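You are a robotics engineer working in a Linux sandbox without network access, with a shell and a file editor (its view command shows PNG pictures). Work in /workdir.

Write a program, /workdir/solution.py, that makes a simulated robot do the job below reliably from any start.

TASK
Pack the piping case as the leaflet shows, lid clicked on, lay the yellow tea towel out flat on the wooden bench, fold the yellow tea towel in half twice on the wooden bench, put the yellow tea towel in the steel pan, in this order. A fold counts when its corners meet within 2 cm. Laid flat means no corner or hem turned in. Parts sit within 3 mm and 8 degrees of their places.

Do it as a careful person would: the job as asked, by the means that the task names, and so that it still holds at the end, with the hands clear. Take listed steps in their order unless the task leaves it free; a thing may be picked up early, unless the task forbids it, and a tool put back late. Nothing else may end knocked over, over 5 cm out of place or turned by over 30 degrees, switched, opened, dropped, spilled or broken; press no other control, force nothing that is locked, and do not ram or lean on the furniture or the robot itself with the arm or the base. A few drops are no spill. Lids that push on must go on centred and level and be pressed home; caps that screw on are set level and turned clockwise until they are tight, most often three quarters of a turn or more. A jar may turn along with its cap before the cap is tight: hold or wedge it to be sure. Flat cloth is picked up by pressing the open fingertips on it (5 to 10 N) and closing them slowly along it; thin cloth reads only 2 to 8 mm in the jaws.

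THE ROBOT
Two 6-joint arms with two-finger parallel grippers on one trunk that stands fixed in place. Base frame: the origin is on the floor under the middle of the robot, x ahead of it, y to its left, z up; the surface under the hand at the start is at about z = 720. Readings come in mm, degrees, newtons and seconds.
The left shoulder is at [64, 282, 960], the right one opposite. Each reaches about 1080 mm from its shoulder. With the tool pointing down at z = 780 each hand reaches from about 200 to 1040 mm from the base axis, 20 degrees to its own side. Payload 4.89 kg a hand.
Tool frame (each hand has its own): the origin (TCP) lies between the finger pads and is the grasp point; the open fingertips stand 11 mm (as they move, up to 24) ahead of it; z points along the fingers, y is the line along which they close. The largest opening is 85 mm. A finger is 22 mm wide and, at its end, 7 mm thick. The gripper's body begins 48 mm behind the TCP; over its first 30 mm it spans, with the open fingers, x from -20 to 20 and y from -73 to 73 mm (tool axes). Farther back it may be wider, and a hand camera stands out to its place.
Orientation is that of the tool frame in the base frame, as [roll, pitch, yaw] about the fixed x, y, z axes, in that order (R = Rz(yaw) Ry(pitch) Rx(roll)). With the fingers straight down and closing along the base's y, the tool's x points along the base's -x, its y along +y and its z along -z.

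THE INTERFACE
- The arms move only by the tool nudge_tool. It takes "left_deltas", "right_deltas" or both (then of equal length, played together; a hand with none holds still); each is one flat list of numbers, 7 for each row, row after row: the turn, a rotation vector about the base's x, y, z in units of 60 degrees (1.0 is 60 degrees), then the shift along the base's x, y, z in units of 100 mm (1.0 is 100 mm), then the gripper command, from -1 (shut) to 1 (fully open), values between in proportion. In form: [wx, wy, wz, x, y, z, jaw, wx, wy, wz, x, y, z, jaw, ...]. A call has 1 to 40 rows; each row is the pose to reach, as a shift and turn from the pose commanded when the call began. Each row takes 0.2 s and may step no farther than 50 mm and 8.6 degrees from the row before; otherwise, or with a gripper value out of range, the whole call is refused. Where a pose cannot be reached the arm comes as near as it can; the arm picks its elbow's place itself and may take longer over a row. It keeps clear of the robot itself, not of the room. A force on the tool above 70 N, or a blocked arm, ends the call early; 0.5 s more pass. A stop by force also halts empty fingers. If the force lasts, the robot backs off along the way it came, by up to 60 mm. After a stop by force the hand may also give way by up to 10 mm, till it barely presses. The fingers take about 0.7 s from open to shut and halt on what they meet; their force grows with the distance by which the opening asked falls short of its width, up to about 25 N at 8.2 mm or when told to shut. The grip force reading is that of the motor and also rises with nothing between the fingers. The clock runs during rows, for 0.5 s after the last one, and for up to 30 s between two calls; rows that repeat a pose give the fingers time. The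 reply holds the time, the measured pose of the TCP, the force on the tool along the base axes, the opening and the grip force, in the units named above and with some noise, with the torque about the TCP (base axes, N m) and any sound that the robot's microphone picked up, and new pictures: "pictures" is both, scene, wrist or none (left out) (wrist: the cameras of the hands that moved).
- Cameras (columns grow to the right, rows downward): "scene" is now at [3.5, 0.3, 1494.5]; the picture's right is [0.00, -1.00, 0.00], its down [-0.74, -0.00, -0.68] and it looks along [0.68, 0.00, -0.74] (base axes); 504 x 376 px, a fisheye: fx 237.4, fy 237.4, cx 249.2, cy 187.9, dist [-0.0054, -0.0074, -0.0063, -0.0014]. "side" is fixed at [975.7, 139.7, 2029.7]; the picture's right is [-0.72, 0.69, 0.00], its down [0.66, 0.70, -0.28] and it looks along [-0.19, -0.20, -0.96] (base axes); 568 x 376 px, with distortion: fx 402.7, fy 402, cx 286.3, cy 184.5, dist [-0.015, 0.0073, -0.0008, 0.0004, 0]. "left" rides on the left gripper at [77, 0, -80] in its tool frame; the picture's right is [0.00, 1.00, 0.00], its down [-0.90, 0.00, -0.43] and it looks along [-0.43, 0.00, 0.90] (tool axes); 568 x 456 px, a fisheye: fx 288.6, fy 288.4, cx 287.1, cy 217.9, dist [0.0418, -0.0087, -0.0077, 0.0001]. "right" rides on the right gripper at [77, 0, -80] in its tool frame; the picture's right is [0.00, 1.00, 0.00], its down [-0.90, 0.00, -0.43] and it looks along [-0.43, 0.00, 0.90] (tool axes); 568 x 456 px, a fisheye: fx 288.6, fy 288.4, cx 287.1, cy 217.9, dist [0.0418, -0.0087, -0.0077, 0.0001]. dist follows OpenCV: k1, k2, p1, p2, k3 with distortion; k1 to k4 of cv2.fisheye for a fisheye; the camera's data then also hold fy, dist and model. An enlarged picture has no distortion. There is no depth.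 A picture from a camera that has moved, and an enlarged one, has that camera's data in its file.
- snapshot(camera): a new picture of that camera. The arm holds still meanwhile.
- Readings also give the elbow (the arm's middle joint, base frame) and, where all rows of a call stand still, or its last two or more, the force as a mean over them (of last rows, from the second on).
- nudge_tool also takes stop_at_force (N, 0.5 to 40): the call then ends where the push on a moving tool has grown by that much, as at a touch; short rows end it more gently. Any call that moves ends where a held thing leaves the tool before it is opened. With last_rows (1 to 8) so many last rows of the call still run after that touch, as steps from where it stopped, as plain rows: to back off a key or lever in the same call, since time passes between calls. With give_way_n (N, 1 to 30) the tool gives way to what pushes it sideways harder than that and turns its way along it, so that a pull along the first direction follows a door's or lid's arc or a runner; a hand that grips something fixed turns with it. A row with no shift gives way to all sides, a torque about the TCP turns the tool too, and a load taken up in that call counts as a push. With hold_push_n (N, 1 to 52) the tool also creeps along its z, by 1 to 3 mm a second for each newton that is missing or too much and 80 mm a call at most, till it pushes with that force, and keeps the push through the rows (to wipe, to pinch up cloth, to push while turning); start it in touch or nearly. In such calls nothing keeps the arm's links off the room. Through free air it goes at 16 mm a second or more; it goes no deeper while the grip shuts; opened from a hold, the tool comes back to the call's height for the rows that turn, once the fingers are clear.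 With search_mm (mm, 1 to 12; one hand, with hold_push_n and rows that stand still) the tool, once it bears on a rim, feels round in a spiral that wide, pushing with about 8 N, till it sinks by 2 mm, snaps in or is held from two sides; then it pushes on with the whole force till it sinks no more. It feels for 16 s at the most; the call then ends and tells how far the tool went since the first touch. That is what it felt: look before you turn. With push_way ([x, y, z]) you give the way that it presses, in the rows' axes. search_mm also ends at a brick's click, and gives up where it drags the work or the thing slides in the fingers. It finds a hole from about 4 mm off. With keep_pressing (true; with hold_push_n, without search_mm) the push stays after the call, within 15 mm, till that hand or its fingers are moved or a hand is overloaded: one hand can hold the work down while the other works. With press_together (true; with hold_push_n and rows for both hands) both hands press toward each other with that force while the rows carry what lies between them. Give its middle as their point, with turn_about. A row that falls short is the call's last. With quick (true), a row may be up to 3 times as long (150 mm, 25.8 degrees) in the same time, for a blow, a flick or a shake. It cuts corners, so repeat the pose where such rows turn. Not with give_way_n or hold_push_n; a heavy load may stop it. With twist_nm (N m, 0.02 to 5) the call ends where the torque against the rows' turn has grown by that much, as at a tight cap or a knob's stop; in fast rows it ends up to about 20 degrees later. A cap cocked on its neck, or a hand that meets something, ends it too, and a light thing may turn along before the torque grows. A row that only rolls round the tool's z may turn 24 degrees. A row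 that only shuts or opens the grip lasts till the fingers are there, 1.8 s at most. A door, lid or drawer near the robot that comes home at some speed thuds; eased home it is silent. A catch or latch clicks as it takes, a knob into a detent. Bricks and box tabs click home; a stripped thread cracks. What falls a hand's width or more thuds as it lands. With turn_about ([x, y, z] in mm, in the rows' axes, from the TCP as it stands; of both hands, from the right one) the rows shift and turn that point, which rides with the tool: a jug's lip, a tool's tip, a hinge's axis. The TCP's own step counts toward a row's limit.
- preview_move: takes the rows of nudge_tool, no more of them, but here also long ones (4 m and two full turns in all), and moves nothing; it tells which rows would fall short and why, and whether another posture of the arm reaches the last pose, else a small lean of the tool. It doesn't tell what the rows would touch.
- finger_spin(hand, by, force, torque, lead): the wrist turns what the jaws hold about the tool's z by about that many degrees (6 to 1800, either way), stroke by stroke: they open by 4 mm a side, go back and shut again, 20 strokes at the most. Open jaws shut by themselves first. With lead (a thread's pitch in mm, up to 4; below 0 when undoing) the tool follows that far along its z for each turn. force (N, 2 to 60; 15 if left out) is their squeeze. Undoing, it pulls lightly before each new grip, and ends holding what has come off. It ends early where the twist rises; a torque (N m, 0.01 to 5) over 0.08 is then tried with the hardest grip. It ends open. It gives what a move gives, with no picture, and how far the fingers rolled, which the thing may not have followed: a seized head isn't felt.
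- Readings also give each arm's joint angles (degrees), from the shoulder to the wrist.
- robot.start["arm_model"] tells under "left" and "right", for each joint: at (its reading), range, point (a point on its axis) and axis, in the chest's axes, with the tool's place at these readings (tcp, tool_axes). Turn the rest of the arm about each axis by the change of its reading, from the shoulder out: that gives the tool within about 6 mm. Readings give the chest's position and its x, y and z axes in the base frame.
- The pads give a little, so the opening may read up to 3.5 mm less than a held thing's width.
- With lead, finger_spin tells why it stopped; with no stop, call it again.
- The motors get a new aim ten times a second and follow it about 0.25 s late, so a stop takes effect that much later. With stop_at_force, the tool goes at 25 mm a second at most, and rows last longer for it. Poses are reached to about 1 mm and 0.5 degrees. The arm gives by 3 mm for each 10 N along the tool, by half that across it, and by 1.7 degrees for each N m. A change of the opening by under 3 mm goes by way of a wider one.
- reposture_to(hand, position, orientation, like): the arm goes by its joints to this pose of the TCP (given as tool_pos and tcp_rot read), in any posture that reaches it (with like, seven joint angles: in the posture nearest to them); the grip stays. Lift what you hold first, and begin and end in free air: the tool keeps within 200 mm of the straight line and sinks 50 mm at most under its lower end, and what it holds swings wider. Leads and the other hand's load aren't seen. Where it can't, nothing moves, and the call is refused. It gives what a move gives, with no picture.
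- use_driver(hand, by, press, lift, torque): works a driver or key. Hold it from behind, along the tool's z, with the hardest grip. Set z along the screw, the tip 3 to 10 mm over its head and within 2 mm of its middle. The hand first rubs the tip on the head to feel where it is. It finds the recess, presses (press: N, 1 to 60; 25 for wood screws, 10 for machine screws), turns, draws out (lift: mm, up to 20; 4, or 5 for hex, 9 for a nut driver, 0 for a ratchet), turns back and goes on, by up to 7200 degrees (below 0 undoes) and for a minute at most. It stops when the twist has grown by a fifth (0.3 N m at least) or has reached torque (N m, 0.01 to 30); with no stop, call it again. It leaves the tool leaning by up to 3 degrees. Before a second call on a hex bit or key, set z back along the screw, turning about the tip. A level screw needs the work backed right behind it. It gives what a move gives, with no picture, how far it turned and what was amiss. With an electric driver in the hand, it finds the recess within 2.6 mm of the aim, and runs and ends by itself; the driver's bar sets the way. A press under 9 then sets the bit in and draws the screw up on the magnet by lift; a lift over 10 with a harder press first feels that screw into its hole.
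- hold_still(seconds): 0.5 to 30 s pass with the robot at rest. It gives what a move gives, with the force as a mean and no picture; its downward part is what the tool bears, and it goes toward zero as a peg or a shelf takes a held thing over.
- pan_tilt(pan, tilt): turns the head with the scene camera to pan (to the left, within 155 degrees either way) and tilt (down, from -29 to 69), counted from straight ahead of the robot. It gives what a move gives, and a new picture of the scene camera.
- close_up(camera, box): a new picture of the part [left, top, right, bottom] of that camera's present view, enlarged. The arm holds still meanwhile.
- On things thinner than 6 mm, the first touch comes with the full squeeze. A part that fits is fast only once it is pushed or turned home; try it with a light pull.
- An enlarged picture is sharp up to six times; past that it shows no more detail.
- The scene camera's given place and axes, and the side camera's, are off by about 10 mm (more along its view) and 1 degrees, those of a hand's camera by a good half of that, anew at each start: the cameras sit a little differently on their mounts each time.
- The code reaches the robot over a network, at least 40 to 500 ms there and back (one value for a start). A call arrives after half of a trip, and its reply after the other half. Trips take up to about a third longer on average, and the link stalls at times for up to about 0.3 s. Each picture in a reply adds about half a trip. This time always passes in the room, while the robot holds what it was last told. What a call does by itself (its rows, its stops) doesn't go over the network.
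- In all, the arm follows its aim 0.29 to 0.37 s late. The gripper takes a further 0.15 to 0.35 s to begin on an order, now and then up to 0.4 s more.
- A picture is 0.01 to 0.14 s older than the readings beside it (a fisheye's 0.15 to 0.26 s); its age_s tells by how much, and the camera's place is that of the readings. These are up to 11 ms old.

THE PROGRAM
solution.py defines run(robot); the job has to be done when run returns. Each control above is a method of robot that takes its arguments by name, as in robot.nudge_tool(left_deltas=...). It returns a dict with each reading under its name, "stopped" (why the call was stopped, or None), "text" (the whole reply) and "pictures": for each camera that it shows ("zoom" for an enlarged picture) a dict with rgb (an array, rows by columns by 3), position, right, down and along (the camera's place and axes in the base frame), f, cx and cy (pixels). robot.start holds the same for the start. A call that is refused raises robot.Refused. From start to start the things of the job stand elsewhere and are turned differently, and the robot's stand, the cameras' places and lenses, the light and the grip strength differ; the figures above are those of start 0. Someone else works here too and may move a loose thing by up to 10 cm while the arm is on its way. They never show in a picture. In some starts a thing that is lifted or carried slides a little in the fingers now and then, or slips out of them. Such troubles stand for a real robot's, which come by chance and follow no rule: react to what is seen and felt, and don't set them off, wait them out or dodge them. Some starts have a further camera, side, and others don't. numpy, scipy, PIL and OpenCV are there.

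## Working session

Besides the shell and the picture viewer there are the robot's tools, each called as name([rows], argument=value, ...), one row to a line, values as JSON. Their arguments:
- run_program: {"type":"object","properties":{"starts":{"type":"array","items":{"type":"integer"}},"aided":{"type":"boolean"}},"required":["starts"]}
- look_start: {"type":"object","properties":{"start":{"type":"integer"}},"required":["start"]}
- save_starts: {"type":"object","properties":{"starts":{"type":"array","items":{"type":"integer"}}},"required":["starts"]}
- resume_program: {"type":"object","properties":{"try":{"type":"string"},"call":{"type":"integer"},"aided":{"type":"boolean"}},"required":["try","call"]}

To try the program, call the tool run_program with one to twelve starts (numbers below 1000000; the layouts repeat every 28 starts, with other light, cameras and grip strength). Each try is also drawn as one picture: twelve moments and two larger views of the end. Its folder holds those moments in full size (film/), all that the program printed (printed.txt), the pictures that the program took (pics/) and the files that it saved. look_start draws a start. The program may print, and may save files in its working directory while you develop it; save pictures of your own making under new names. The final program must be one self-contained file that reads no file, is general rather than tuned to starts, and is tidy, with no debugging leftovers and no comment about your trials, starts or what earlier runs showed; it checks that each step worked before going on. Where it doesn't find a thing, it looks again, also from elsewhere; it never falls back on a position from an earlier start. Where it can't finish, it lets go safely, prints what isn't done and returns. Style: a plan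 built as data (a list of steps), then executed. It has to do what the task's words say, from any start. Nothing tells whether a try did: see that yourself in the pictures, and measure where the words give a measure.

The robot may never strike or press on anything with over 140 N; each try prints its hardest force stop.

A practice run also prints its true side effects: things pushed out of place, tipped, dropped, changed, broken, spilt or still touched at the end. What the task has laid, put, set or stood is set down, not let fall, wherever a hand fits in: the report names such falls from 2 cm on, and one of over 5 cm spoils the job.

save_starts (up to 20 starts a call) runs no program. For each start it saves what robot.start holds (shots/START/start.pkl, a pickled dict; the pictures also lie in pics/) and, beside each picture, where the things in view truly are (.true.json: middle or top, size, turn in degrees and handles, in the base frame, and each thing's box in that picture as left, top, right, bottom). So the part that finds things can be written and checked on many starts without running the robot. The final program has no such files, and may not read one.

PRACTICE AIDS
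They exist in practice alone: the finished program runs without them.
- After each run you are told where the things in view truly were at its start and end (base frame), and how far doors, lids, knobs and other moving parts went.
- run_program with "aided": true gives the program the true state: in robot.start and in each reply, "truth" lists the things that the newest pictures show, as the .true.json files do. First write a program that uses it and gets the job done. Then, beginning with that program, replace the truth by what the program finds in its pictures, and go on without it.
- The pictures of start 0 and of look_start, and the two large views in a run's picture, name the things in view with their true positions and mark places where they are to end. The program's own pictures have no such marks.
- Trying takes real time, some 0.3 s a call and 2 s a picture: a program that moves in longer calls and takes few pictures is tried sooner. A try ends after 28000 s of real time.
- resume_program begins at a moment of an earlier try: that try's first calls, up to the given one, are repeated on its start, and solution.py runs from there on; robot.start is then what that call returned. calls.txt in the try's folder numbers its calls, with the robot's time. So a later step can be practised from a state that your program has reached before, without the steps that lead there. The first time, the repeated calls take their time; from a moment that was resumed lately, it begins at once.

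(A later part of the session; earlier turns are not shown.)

```bash
cd /workdir; ls; ls runs/031* | head -40; wc -l src/*.py; cat dev/sum.py
```

```text
dev
exp
pics
runs
shots
solution.py
src
start0
view
runs/031_start142:
calls.txt
film
film.png
log.txt
pics
printed.txt
shots.jsonl
solution.py

runs/031_start169:
calls.txt
film
film.png
log.txt
pics
printed.txt
shots.jsonl
solution.py

runs/031_start171:
calls.txt
film
film.png
log.txt
pics
printed.txt
shots.jsonl
solution.py

runs/031_start172:
calls.txt
film
film.png
log.txt
pics
printed.txt
shots.jsonl
solution.py

   130 src/a_base.py
    71 src/b_kin.py
   123 src/c_body.py
   284 src/d_rig.py
   154 src/e_cam.py
   153 src/f_fit.py
   148 src/f_outline.py
   436 src/g_survey.py
   522 src/h_case.py
   334 src/i_plan.py
   257 src/j_hands.py
   374 src/k_towel.py
    56 src/z_plan.py
  3042 total
"""python dev/sum.py RUN start... : short story of the towel part"""
import sys,re
r=sys.argv[1]
for s in sys.argv[2:]:
    L=open(f'/workdir/runs/{r}_start{s}/log.txt').read().split('\n')
    k=[i for i,l in enumerate(L) if 'lay the towel out flat' in l]
    print('####',s); out=['']; t=n=0; vary=''
    for l in L[k[0]:] if k else []:
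        m=re.match(r'#(\d+) t(\d+)',l)
        if m:
            n=m[1]
            if int(m[2]): t=m[2]
            if 'stopped' in l and 'force on the tool changed' not in l and 'force on the tool change' not in l and 'the force on the to' not in l: out.append('!'+l[-100:])
            continue
        if l.startswith('TRUTH'):
            m=re.search(r'TRUTH (\w+) open (\S+) top (\d+).*13 (.*)',l); d=m[4].replace(',','')
            if m[1]=='watch': out.append(f'#{n} t{t} o{m[2]} z{m[3]} '+d)
            elif m[1]=='taut' and '-t' in r+s or m[1]=='taut': out[-1]+=f' #{n}'+d.rsplit(' ',2)[0]+']'
            continue
        if l.startswith('FLAT?'):
            m=re.search(r'needs (\[.*?\]) blunt (\S+) wavy (\d+) area (\S+) room (\S+)',l)
            if float(m[4])>0.8: out[-1]+=' F'+re.sub(r'[ .]+',' ',m[1])+f' w{m[3]} r{m[5]}'
            continue
        if l.startswith('VARY'): vary=l[5:].replace(' ',''); continue
        if l.startswith('SCHEME'):
            m=re.search(r'SCHEME (\d+) (\{.*?\}) (\[.*?\]) (.*) \{(.*)',l); hem=re.search(r' (7|20)\.0 [23]\d\d',' '+m[4])
            out[-1]+='\n'*(len(out[-1].split('\n')[-1])>95)+' | S'+m[1]+' '+''.join(x[0] for x in re.findall(r'left|right',m[2]))+' '+re.sub(r'[ .]+',' ',m[3])+' '+m[4].replace('.0','')+(' '+vary if hem else ''); continue
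        if l.startswith('  span'): out[-1]+=' sp'+l.split()[1]; continue
        if l.startswith('  PINCH'): out[-1]+=' p'+l.split()[3]; continue
        if l.startswith('NEXT'): out[-1]+=' N'+' '.join(f'({a},{b})' for a,b in re.findall(r'\], \S+ (\d+), (?:np.float\d+\()?([\d.]+)',l)); continue
        if l.startswith('FOLD?'): out[-1]+=' '+re.sub(r'[ .]+',' ',l.split(']')[0])+']'; continue
        if l.startswith(('CASE MOVED','  box','  plan','CORNERS','HEMS','  shift','ENDS','  SMOOTH','  tips')) or not l: continue
        out.append(l[:110].replace('===== ','== '))
    print('\n'.join(out[1:]))
```

```bash
cd /workdir; cat src/h_case.py
```

```text
# ---------------------------------------------------------------- packing the case

class Missed(Failed):
    """A thing was not where it was expected, or not taken or set as planned."""


class Displaced(Missed):
    """A large thing has been moved."""


@dataclass
class Carry:
    """One pick and place of a tip: the tool's pose at the pick, and the spot for it unless it goes on its peg."""

    cost: float
    hand: str
    grip: Pose
    spot: np.ndarray = None
    lean: float = None
    yaws: tuple = tuple(range(0, 360, 15))


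def upright_lean(held):
    """The tool's lean at which a tip, given in the tool's frame, is upright."""
    return math.degrees(math.atan2(-held.r[0, 2], -held.r[2, 2]))


def tip_spheres(held):
    return [(*held.advanced(along).p, radius) for along, radius in ((9, 14), (22, 11), (35, 8))]


class Packer:
    """Puts the tips on their pegs."""

    GRIP_OPENING, RELEASE_OPENING, HOVER = 37.0, 32.0, 48.0
    STEEPEST_LEANS = (-72.0, 36.0)

    def __init__(self, rig, scene, uncover):
        self.rig, self.scene, self.things, self.uncover = rig, scene, scene.things, uncover
        self.failed_grips, self.barred_grips = [], []

    # ---- planning

    def rate(self, hand, tools, opening, ignore):
        """A cost for going straight down to each of these tool poses; infinite where the arm cannot."""
        rig, arm = self.rig, self.rig.arms[hand]
        joints, fits, _ = arm.solve(*stacked(tools))
        fits &= arm.fits([tool.shifted(UP * (self.HOVER + 6)) for tool in tools])
        costs, usable = np.full(len(tools), np.inf), np.flatnonzero(fits)
        if len(usable):
            gaps = np.min([rig.clearance(hand, [tools[k].shifted(UP * lift) for k in usable], opening, ignore=ignore)
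                           for lift in (0, 12, 28, self.HOVER)], 0)
            strain = 0.04 * np.abs(joints[usable, 5]) + 0.6 * np.maximum(25 - joints[usable, 2], 0)
            costs[usable] = np.where(gaps > 1.0, 4 * np.maximum(10 - gaps, 0) + strain, np.inf)
        return costs

    def grips(self, tip):
        """Tool poses that close on the straight part of a tip, with the fingertips just clear of the ground."""
        ground, found = tip.corners()[:, 2].min(), []
        if tilt_of(tip.axis) < 30:
            ways = [(yaw, lean, 0) for yaw in range(0, 360, 15) for lean in (0, -10, 10, -20, 20, -30, 30, -40, -50)]
            ways += [(yaw, lean, 9) for yaw, lean, _ in ways if lean <= -30]
        else:
            ways = [(bearing(tip.axis) + flip, lean, 0) for flip in (0, 180) for lean in range(-72, 37, 6)]
        for yaw, lean, higher in ways:
            axes = pointing_down(yaw, lean)
            across = abs(axes[:, 0] @ tip.axis)
            middle = tip.pose.advanced(11 + 4 * across).p
            end = middle + axes[:, 2] * (8 - 3 * across)
            end[2] = max(end[2], ground + 2.8 + 11 * abs(axes[2, 0]) + higher)
            found.append((Pose(end, axes).advanced(-finger_reach(2 * tip.radius)), abs(lean) + 2 * higher))
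        return found

    def best_grips(self, hand, colour, ignore):
        """For each way of holding the tip, named by its upright lean, the cheapest (cost, tool pose)."""
        tip, best = self.things[colour], {}
        tools, leans = zip(*self.grips(tip))
        under = ("bench", self.scene.support(tip.middle))
        for tool, lean, cost in zip(tools, leans, self.rate(hand, tools, self.GRIP_OPENING, (colour, *under, *ignore))):
            cost += 0.5 * lean + 0.03 * np.linalg.norm(turn_between(self.rig.pose(hand).r, tool.r))
            cost += sum(max(60 - 1.5 * np.linalg.norm(turn_between(failed, tool.r)), 0) for failed in self.failed_grips)
            if any(np.linalg.norm(turn_between(barred, tool.r)) < 20 for barred in self.barred_grips):
                continue
            key = round(upright_lean(tool.inverse().carrying(tip.pose)))
            if cost < best.get(key, (np.inf,))[0]:
                best[key] = (cost, tool)
        return best

    def seating(self, hand, colour, held):
        """The cheapest (cost, tool pose) that puts a held tip on its peg."""
        seat, peg = self.scene.seat(colour), PEGS[self.scene.pegs[colour]]
        axes = [pointing_down(bearing(seat.r[:, 0]) + yaw, upright_lean(held)) for yaw in range(0, 360, 10)]
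        tools = [Pose(seat.p - r @ held.p, r) for r in axes]
        costs = self.rate(hand, tools, self.RELEASE_OPENING, (colour, peg, "case"))
        costs += [0.03 * np.linalg.norm(turn_between(self.rig.pose(hand).r, r)) for r in axes]
        costs[self.rig.clearance(hand, tools, self.RELEASE_OPENING, ignore=(colour, peg)) < -1.5] = np.inf
        return costs.min(), tools[int(np.argmin(costs))]

    def setting_down(self, hand, colour, held, spots, lean, yaws):
        """The cheapest (cost, tool pose, spot) that sets a held tip down on one of these spots."""
        options = []
        for yaw in yaws:
            axes = pointing_down(yaw, lean)
            tip = piping_tip(Pose(np.zeros(3), axes).carrying(held))
            offset = at_height(tip.middle, tip.corners()[:, 2].min())
            options += [(Pose(spot - offset, axes), spot) for spot in spots]
        costs = self.rate(hand, [tool for tool, _ in options], self.GRIP_OPENING + 8, (colour, "bench"))
        costs += [dist(spot, self.things[colour].middle) / 25 if colour in self.things else 0 for _, spot in options]
        return (costs.min(), *options[int(np.argmin(costs))])

    def free_spots(self, colour, hands):
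        """Clear places on the bench over which one of these hands can point straight down, nearest to the case first."""
        spots = self.scene.area(45.0).points().reshape(-1, 3) * [1, 1, 0] + UP * self.scene.floor
        free = self.scene.on_bench(70)(spots)
        for name, thing in self.things.items():
            free &= (name == colour) | (thing.plan_distance(spots) > 48)
        spots = spots[free]
        tools = [Pose(spot + UP * 26, pointing_down(0)) for spot in spots]
        easy = np.any([self.rig.arms[hand].solve(*stacked(tools))[0][:, 2] > 30 for hand in hands], 0)
        return sorted(spots[easy], key=lambda spot: dist(spot, self.scene.case.p))[:24]

    def plan(self, colour, aside_from=None):
        """The next carry for this tip: on to its peg, else stood up on the bench, else laid where it can be stood up."""
        tip = self.things[colour]
        upright = Pose(np.array([0, 0, finger_reach(24) + 3]), pointing_down(0))
        seaters = [hand for hand in HANDS if np.isfinite(self.seating(hand, colour, upright)[0])]
        spots = self.free_spots(colour, seaters) if seaters else []
        spots = [spot for spot in spots if aside_from is None or dist(spot, aside_from) > 120]
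        for ignore in ((), ("towel",)):
            grips = [(hand, lean, cost, tool, tool.inverse().carrying(tip.pose))
                     for hand in HANDS for lean, (cost, tool) in self.best_grips(hand, colour, ignore).items()]
            direct, stood, laid = [], [], []
            for hand, lean, cost, tool, held in grips:
                if -55 < lean <= self.STEEPEST_LEANS[1] and aside_from is None:
                    direct.append(Carry(cost + self.seating(hand, colour, held)[0], hand, tool))
            if any(np.isfinite(carry.cost) for carry in direct):
                return min(direct, key=lambda carry: carry.cost)
            for hand, lean, cost, tool, held in grips if spots else []:
                steepest = float(np.clip(lean, *self.STEEPEST_LEANS))
                if abs(lean - steepest) <= 16:
                    more, _, spot = self.setting_down(hand, colour, held, spots, steepest, range(0, 360, 30))
                    stood.append(Carry(cost + more + 2 * abs(lean - steepest), hand, tool, spot, steepest))
                elif abs(tool.r[2, 0]) < 0.8:
                    as_picked = math.degrees(math.asin(-tool.r[2, 0]))
                    nose_toward_arm = bearing(tip.middle - self.rig.arms[hand].base) + (0 if lean < 0 else 180)
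                    yaws = tuple(nose_toward_arm + np.array([0, 25, -25, 50, -50]))
                    more, _, spot = self.setting_down(hand, colour, held, spots, as_picked, yaws)
                    laid.append(Carry(cost + more, hand, tool, spot, as_picked, yaws))
            for carries in (stood, laid):
                if any(np.isfinite(carry.cost) for carry in carries):
                    return min(carries, key=lambda carry: carry.cost)
        return None

    def plan_clearing(self, colour):
        """A neighbour that keeps the hands from this tip, and the carry that takes it aside."""
        tip = self.things[colour]
        others = [name for name in self.scene.loose_colours() if name != colour and name in self.things]
        for name in sorted(others, key=lambda name: dist(self.things[name].middle, tip.middle)):
            carry = dist(self.things[name].middle, tip.middle) < 110 and self.plan(name, aside_from=tip.middle)
            if carry:
                return name, carry
        raise Blocked(f"no hand can get at the {colour} tip")

    # ---- looking

    def sight_tip(self, view, colour, search):
        """Measures a loose tip in a close picture, and tells how far it is from where it was thought to be."""
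        scene, known = self.scene, self.things[colour]
        nearby = [name for name in ("lid", "leaflet", *COLOURS, *PEGS) if name != colour and name in self.things
                  and dist(self.things[name].pose.p, view.pose.p) < dist(known.pose.p, view.pose.p)]
        views = scene.without([view], *nearby, margin=0.5)
        tip, quality = scene.measure_tip(views, colour, known.middle, search, known)
        if quality < 0.42:
            del self.things[colour]
            raise Missed(f"the {colour} tip is not where it was")
        mismatches = scene.mismatches(views, tip) or {colour: 0.0}
        likeliest = min(mismatches, key=mismatches.get)
        if mismatches[colour] > mismatches[likeliest] + 1.5:
            self.things[colour], self.things[likeliest] = self.things.get(likeliest), tip
            if self.things[colour] is None:
                del self.things[colour]
            raise Missed(f"the tip taken for the {colour} one is {likeliest}")
        self.things[colour] = tip
        return dist(tip.middle, known.middle) + 20 * dist(tip.axis, known.axis)

    def locate_tip(self, colour):
        for search in (self.scene.look_again, functools.partial(self.scene.look_again, 70, closely=True), self.uncover):
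            if colour not in self.things:
                search()
        if colour not in self.things:
            raise Missed(f"the {colour} tip is not in sight")
        view = self.rig.look_at(self.things[colour].middle, 190.0)
        if view:
            self.sight_tip(view, colour, 24.0)

    def tip_in_hand(self, hand, picture, held, trust):
        """Where the tip sits in the fingers: as thought, unless another place fits the picture better by `trust`."""
        tool, view = self.rig.pose(hand), self.rig.view_of(hand, picture, masked=False)
        if self.rig.width(hand) < 8:
            raise Dropped("the tip has left the fingers")

        def posed(values):
            axes = rotation([0, values[3], 0]) @ held.r
            return Pose(held.advanced(10).p + values[:3] - axes[:, 2] * 10, axes)

        fits = [fit_outline([view], lambda v: [piping_tip(tool.carrying(posed(v)), v[4]).corners()], [0, 0, 0, 0, 5.3],
                            np.array([2.0 * free, 0.4, 2.0 * free, 2.5 * free, 0.7]), reaches, 1.5, tolerance=0.6)
                for free, reaches in ((0.01, (1.5,)), (1.0, (4, 2, 1.5)), (1.6, (8, 5, 3, 1.5)))]
        log('  inhand',*[(np.round(f.values[:4],1).tolist(),round(f.agreement,2)) for f in fits])
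        return posed(fits[int(np.argmax([fits[0].agreement + trust, fits[1].agreement, fits[2].agreement - 0.05]))].values)

    def is_seated(self, view, colour):
        """Whether a close picture shows this tip upright on its peg."""
        seat = self.scene.seat(colour)
        fit = fit_outline([view], lambda v: [piping_tip(Pose(seat.p, rotation([v[0], v[1], 0])), v[2]).corners()[24:]],
                          [0, 0, 5.3], np.array([5.0, 5.0, 0.7]), (3, 1.5), 1.5, tolerance=0.7)
        log('  seated',colour,np.round(fit.values,1),round(fit.agreement,2),round(fit.coverage,2))
        return fit.agreement > 0.36 and np.hypot(*fit.values[:2]) < 14

    def is_on_peg(self, colour):
        """Looks from aslant whether a tip that was lost from sight is on its peg after all."""
        seat = self.scene.seat(colour)
        view = self.rig.look_at(seat.advanced(25).p, 170.0, slant=24.0)
        if view is None or not self.is_seated(view, colour):
            return False
        nose = np.vstack([seat.to_base(circle(3.0, z, 6)) for z in (30, 35, 40)])
        return view.sample(self.scene.tinted(view, colour), view.project(nose)).mean() > 0.5

    def note_packed(self, colour):
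        self.things[colour] = piping_tip(self.scene.seat(colour))
        self.scene.packed.append(colour)

    # ---- handling

    def pick(self, colour, carry):
        """Takes the tip and tells where it is in the tool's frame."""
        rig, hand, grip = self.rig, carry.hand, carry.grip
        before = self.things[colour]
        rig.travel(hand, grip.shifted(UP * self.HOVER), opening=self.GRIP_OPENING, settle=1, ignore=("towel", colour))
        if self.sight_tip(rig.look(hand), colour, 10.0) > 9:
            raise Missed(f"the {colour} tip has moved")
        grip = grip.shifted((self.things[colour].middle - before.middle) * [1, 1, 0])
        self.failed_grips.append(grip.r)
        rig.move({hand: [grip.shifted(UP * 38)]})
        rig.move({hand: [grip]}, speed=5.0, stop_at_force=5.0)
        if rig.pose(hand).p[2] > grip.p[2] + 5:
            raise Missed(f"the hand met something beside the {colour} tip")
        rig.jaws([hand], 26.0, over=2)
        rig.jaws([hand], 0.0, over=1, wait=2)
        if not 17 < rig.width(hand) < 28:
            raise Missed(f"the {colour} tip is not in the fingers")
        self.failed_grips.pop()
        carry.grip = rig.pose(hand)
        held = carry.grip.inverse().carrying(self.things.pop(colour).pose)
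        axis = unit(held.r[:, 2] * [1, 0, 1])
        foot = held.advanced(10).p * [1, 0, 1] - axis * 10
        rig.shift(hand, UP * self.HOVER, speed=20.0)
        held = Pose(foot, np.column_stack([np.cross([0, 1, 0], axis), [0, 1, 0], axis]))
        return self.tip_in_hand(hand, rig.picture(hand), held, 0.03)

    def hover_with(self, hand, tool, held):
        """Carries the tip to above a tool pose; tells where it sits in the fingers by then, and what the camera sees."""
        rig = self.rig
        rig.travel(hand, tool.shifted(UP * self.HOVER), speed=35.0, settle=1, load=tip_spheres(held))
        picture = rig.picture(hand)
        return self.tip_in_hand(hand, picture, held, 0.2), rig.view_of(hand, picture)

    def let_go(self, hand, opening):
        self.rig.jaws([hand], opening, over=1, wait=2)
        self.rig.shift(hand, UP * self.HOVER, speed=20.0, settle=1)

    def lower_tip(self, colour, hand, tool, held, ground):
        """Sets the held tip down under a tool pose, whatever height that takes."""
        rig = self.rig
        held, _ = self.hover_with(hand, tool, held)
        tool = tool.shifted(UP * (ground - piping_tip(tool.carrying(held)).corners()[:, 2].min()))
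        rig.move({hand: [tool.shifted(UP * 10)]}, speed=20.0)
        rig.move({hand: [tool.shifted(UP * -4)]}, speed=2.0, stop_at_force=2.5)
        tip = piping_tip(rig.pose(hand).carrying(held))
        self.things[colour] = tip if tilt_of(tip.axis) > 30 else resting_tip(tip.pose.p, 0, 0, ground)
        rig.jaws([hand], 25.0, over=1, wait=2)
        self.let_go(hand, self.GRIP_OPENING + 8)

    def set_down(self, colour, carry, held):
        cost, tool, _ = self.setting_down(carry.hand, colour, held, [carry.spot], carry.lean, carry.yaws)
        if not np.isfinite(cost):
            raise Blocked(f"there is no way to set the {colour} tip down")
        self.lower_tip(colour, carry.hand, tool, held, carry.spot[2])

    def put_on_peg(self, colour, hand, held):
        rig, scene = self.rig, self.scene
        cost, tool = self.seating(hand, colour, held)
        if not np.isfinite(cost):
            raise Blocked(f"there is no way to the {colour} peg")
        held, view = self.hover_with(hand, tool, held)
        if not scene.check_case(view.without([piping_tip(rig.pose(hand).carrying(held)).corners(2.0)])):
            raise Displaced("the case is not where it was")
        axes = pointing_down(bearing(np.cross(tool.r[:, 1], UP)), upright_lean(held))
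        tool = Pose(scene.seat(colour).p - axes @ held.p, axes)
        rig.move({hand: [tool.shifted(UP * (self.HOVER - 4)), tool.shifted(UP * 24)]}, speed=12.0)
        if not rig.move({hand: [tool.shifted(UP * 6)]}, speed=5.0, stop_at_force=8.0).touched:
            rig.move({hand: [tool.shifted(UP * -8)]}, speed=1.5, stop_at_force=14.0)
        log('  short',round(rig.pose(hand).p[2] - tool.p[2],1))
        if rig.pose(hand).p[2] > tool.p[2] + 5.5:
            raise Missed(f"the {colour} tip does not go on to its peg")
        self.let_go(hand, self.RELEASE_OPENING)
        if not self.is_seated(rig.look(hand), colour):
            raise Missed(f"the {colour} tip is not on its peg")
        self.note_packed(colour)

    def back_off(self, colour, carry, held):
        """Leaves the hand empty and clear; a tip that it still holds goes back to where it came from."""
        rig, hand = self.rig, carry.hand
        rise = UP * max(self.scene.floor + 85 - rig.pose(hand).p[2], 0)
        if held is not None and not rig.is_empty(hand) and rig.width(hand) > 8:
            try:
                rig.shift(hand, rise, speed=20.0)
                self.lower_tip(colour, hand, carry.grip, held, self.scene.ground(carry.grip.carrying(held).p))
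            except (Blocked, Dropped):
                rig.set_down(hand)
        else:
            rig.jaws([hand], max(rig.opening[hand], self.RELEASE_OPENING), wait=2)
            rig.shift(hand, rise, speed=20.0)

    def pack_tip(self, wanted):
        self.failed_grips, self.barred_grips = [], []
        for attempt in range(10):
            colour, carry, held = wanted, None, None
            try:
                if attempt and colour not in self.things and self.is_on_peg(colour):
                    return self.note_packed(colour)
                self.locate_tip(colour)
                carry = self.plan(colour)
                if carry is None:
                    colour, carry = self.plan_clearing(wanted)
                log('PLAN',colour,carry.hand,round(carry.cost),np.round(carry.grip.r[:,2],2),carry.spot,carry.lean)
                held = self.pick(colour, carry)
                if carry.spot is None:
                    return self.put_on_peg(colour, carry.hand, held)
                self.set_down(colour, carry, held)
            except (Missed, Dropped, Blocked) as trouble:
                log('MISSED',repr(trouble))
                if carry and isinstance(trouble, Blocked):
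                    self.barred_grips.append(carry.grip.r)
                if carry:
                    self.back_off(colour, carry, held)
                if isinstance(trouble, (Displaced, Blocked)):
                    self.scene.look_again()
        raise Failed(f"the {wanted} tip is not on its peg")


class Closer:
    """Clicks the lid on to the case."""

    LIFT, SEAT_DEPTH, PUSH = 60.0, 8.0, 45.0

    def __init__(self, rig, scene):
        self.rig, self.scene, self.things = rig, scene, scene.things

    def fit_lid(self, views, top, spread, reaches, with_knob=True):
        """The pose of the lid's top face, starting from a guess, and how well that fits the pictures."""
        def posed(values):
            return top.carrying(Pose(values[:3], rotation(values[3:])))

        def solids(values):
            parts = [Box(posed(values), np.array([*LID[:2], 0.0])).outline(),
                     Box(posed(values).advanced(KNOB[2] / 2), np.array(KNOB)).corners()]
            return parts if with_knob else parts[:1]

        fit = fit_outline(views, solids, np.zeros(6), np.array(spread, float), reaches, 3.0, tolerance=0.8)
        log('  lidfit',np.round(fit.values,1),round(fit.agreement,2),round(fit.coverage,2))
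        return posed(fit.values), fit.agreement

    def locate_lid(self):
        top = self.things["lid"].pose.advanced(LID[2] / 2)
        hand = min(HANDS, key=lambda hand: dist(self.rig.arms[hand].base, top.p))
        outward = bearing(top.p - self.rig.arms[hand].base)
        views = [self.rig.look_at(top.p, 200.0, yaw=outward + swing) for swing in (-45, 45)]
        top, agreement = self.fit_lid([view for view in views if view], top, [6, 6, 3, 3, 3, 3], (12, 7, 3, 1.5))
        if agreement < 0.5:
            raise Displaced("the lid is not where it was")
        self.scene.set_lid(top)
        return top

    def seats(self):
        """The two poses of the lid's top face on the closed case."""
        return [Pose(self.scene.case.p + UP * (LID[2] - self.SEAT_DEPTH), self.scene.case.r @ turn(UP, yaw)) for yaw in (0, 180)]

    def plan(self, top):
        """The hand, its pose in the frame of the lid's top, its opening, and which way round the lid goes on."""
        rig, options = self.rig, []
        for hand in HANDS:
            for yaw, lean in [(yaw, 0) for yaw in (0, 180)] + [(yaw, lean) for yaw in (90, 270) for lean in range(0, 40, 6)]:
                width = KNOB[1] if yaw % 180 == 0 else KNOB[0]
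                axes = pointing_down(yaw, lean)
                grip = Pose(UP * (2.0 + 11 * abs(axes[2, 0])) + heading(yaw) * 9 * abs(axes[2, 0]), axes).advanced(-finger_reach(width))
                for way, seat in enumerate(self.seats()):
                    tools = [place.shifted(UP * lift).carrying(grip) for place in (top, seat) for lift in (0, self.LIFT)]
                    joints, fits, _ = rig.arms[hand].solve(*stacked(tools))
                    gap = rig.clearance(hand, tools, width + 20, ignore=("lid", "knob", *COLOURS)).min()
                    if fits.all() and gap > 5 and abs(joints[0, 5] - joints[2, 5]) < 100:
                        strain = max(22 - joints[:, 2].min(), 0) * 3 + 0.03 * np.abs(joints[:, 5]).max()
                        options.append((strain + 0.3 * width + 0.5 * lean + max(25 - gap, 0), hand, grip, width, way))
        if not options:
            raise Blocked("no hand can take the lid to the case")
        return min(options, key=lambda option: option[0])[1:]

    def pick(self, hand, top, grip, width):
        rig = self.rig
        rig.travel(hand, top.shifted(UP * 45).carrying(grip), opening=width + 20, settle=1)
        seen, agreement = self.fit_lid([rig.look(hand)], top, [2, 2, 0.5, 0.3, 0.3, 1.5], (5, 2.5, 1.5))
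        if agreement < 0.5:
            raise Displaced("the lid is not where it was")
        tool = seen.carrying(grip)
        rig.move({hand: [tool.shifted(UP * 32)]})
        rig.move({hand: [tool]}, speed=5.0, stop_at_force=5.0)
        if rig.pose(hand).p[2] > tool.p[2] + 6:
            raise Missed("a finger met the lid's handle")
        rig.jaws([hand], width + 4, over=3)
        rig.jaws([hand], 0.0, over=1, wait=2)
        if abs(rig.width(hand) - width) > 5:
            raise Missed("the lid's handle is not in the fingers")
        held = rig.pose(hand).inverse().carrying(seen)
        rig.shift(hand, UP * 18, speed=10.0)
        return Pose(held.p * [1, 0, 1], held.r)

    @staticmethod
    def rim_spheres(held):
        foot = Box(held.advanced(4 - LID[2]), np.array([LID[0] - 8, LID[1] - 8, 0.0])).outline()
        rim = [a + (b - a) * share for a, b in zip(foot, np.roll(foot, 1, 0)) for share in np.arange(0, 1, 0.1)]
        return [(*point, 4.0) for point in rim] + [(*point, 4.0) for point in Box(held, np.array([*LID[:2], 0.0])).outline()]

    def carry_over(self, hand, held, way):
        """Brings the lid over the case by way of a stop from which the camera sees both; tells how the lid is held."""
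        rig, how = self.rig, dict(load=self.rim_spheres(held), ignore=("lid", "knob"))
        above = self.seats()[way].shifted(UP * (self.LIFT + 4))
        stops = [Pose(above.to_base(offset), above.r) for offset in ((0, 135, 0), (0, -135, 0), (170, 0, 0), (-170, 0, 0))]
        stops = sorted((stop.carrying(held.inverse()) for stop in stops), key=lambda stop: dist(stop.p, rig.pose(hand).p))
        if not rig.travel_to_any([(hand, stop) for stop in stops], margin=5.0, speed=30.0, **how):
            raise Blocked("there is no way to the case with the lid")
        view = rig.look(hand)
        if rig.width(hand) < 6:
            raise Dropped("the lid has left the fingers")
        across = abs(held.r[1, 1]) > 0.7
        free = np.array([4, 0.01, 2, 0.01, 3, 0.01] if across else [0.01, 4, 2, 3, 0.01, 0.01])
        top, agreement = self.fit_lid([view], rig.pose(hand).carrying(held), free * 0.01, (1.5,), False)
        slid, better = self.fit_lid([view], top, free, (8, 4, 2, 1.5), False)
        top = slid if better > agreement + 0.12 else top
        held = rig.pose(hand).inverse().carrying(top)
        if not self.scene.check_case(view.without([Box(top.advanced(-LID[2] / 2), np.array(LID)).corners(3.0)]), update=False):
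            raise Displaced("the case is not where it was")
        rig.travel(hand, above.carrying(held.inverse()), speed=25.0, settle=1, **how)
        return held

    def press_loose(self, hand, tool):
        """Lets the lid settle in the case's rim and presses it with the open fingertips; unless it clicks, takes it again."""
        rig = self.rig
        sounds = rig.jaws([hand], rig.width(hand) + 12, wait=2).sounds
        for _ in range(2):
            rig.move({hand: [tool.shifted(UP * 10)]}, speed=4.0, settle=1)
        sounds += rig.play({hand: [(rig.pose(hand), rig.opening[hand])] * 18}, **pressing(52.0)).sounds
        if not sounds:
            rig.jaws([hand], 0.0, wait=2)
        return sounds

    def press_on(self, hand, held, way, grip):
        rig = self.rig
        tool = self.seats()[way].carrying(held.inverse())
        rig.move({hand: [tool.shifted(UP * 16)]}, speed=5.0, stop_at_force=5.0)
        rig.move({hand: [tool.shifted(UP * -4)]}, speed=1.5, stop_at_force=5.0)
        log('  lid touch',round(rig.pose(hand).p[2]-tool.p[2],1))
        in_rim = tool.p[2] + self.SEAT_DEPTH - 2
        if rig.pose(hand).p[2] > in_rim + 7:
            raise Missed("the lid does not go over the tips")
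        search = dict(search_mm=4.0) if rig.pose(hand).p[2] > in_rim else {}
        sounds = rig.play({hand: [(rig.pose(hand), 0.0)] * 10}, **pressing(self.PUSH), **search).sounds
        if not sounds and rig.pose(hand).p[2] < in_rim:
            sounds = self.press_loose(hand, self.seats()[way].carrying(grip))
        log('  lid press',round(rig.pose(hand).p[2]-tool.p[2],1),sounds)
        if not sounds or rig.pose(hand).p[2] > in_rim:
            raise Missed("the lid has not clicked home")

    def put_back(self, hand, top, held):
        """Returns the lid to where it was taken from, or else sets it down where it is."""
        rig, how = self.rig, dict(load=self.rim_spheres(held), ignore=("lid", "knob"))
        try:
            for _ in range(2):
                rig.shift(hand, UP * max(self.seats()[0].p[2] + self.LIFT - rig.pose(hand).carrying(held).p[2], 0), speed=10.0)
            rig.travel(hand, top.shifted(UP * 18).carrying(held.inverse()), speed=25.0, **how)
            rig.move({hand: [top.shifted(UP * -8).carrying(held.inverse())]}, speed=3.0, stop_at_force=4.0)
        except (Blocked, Dropped):
            rig.set_down(hand)

    def close(self):
        rig, scene = self.rig, self.scene
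        for _ in range(5):
            hand = held = trouble = None
            try:
                view = rig.look_at(scene.case.p, 200.0)
                if not view or not scene.check_case(view):
                    raise Displaced("the case is not where it was")
                top = self.locate_lid()
                hand, grip, width, way = self.plan(top)
                log('LIDPLAN',hand,np.round(grip.r[:,2],2),width,way)
                held = self.pick(hand, top, grip, width)
                held = self.carry_over(hand, held, way)
                self.press_on(hand, held, way, grip)
            except (Missed, Dropped, Blocked) as error:
                trouble = error
                log('MISSED',repr(trouble))
                if held is not None and rig.width(hand) > 6:
                    self.put_back(hand, top, held)
            if hand and rig.pose(hand).p[2] < scene.floor + 170:
                rig.jaws([hand], width + 20, wait=2)
                rig.shift(hand, UP * 45, speed=20.0, settle=1)
            if trouble is None:
                for name in (*PEGS, *COLOURS):
                    del self.things[name]
                scene.is_closed = True
                return scene.set_lid(self.seats()[way])
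            scene.look_again()
        raise Failed("the lid is not on the case")
```

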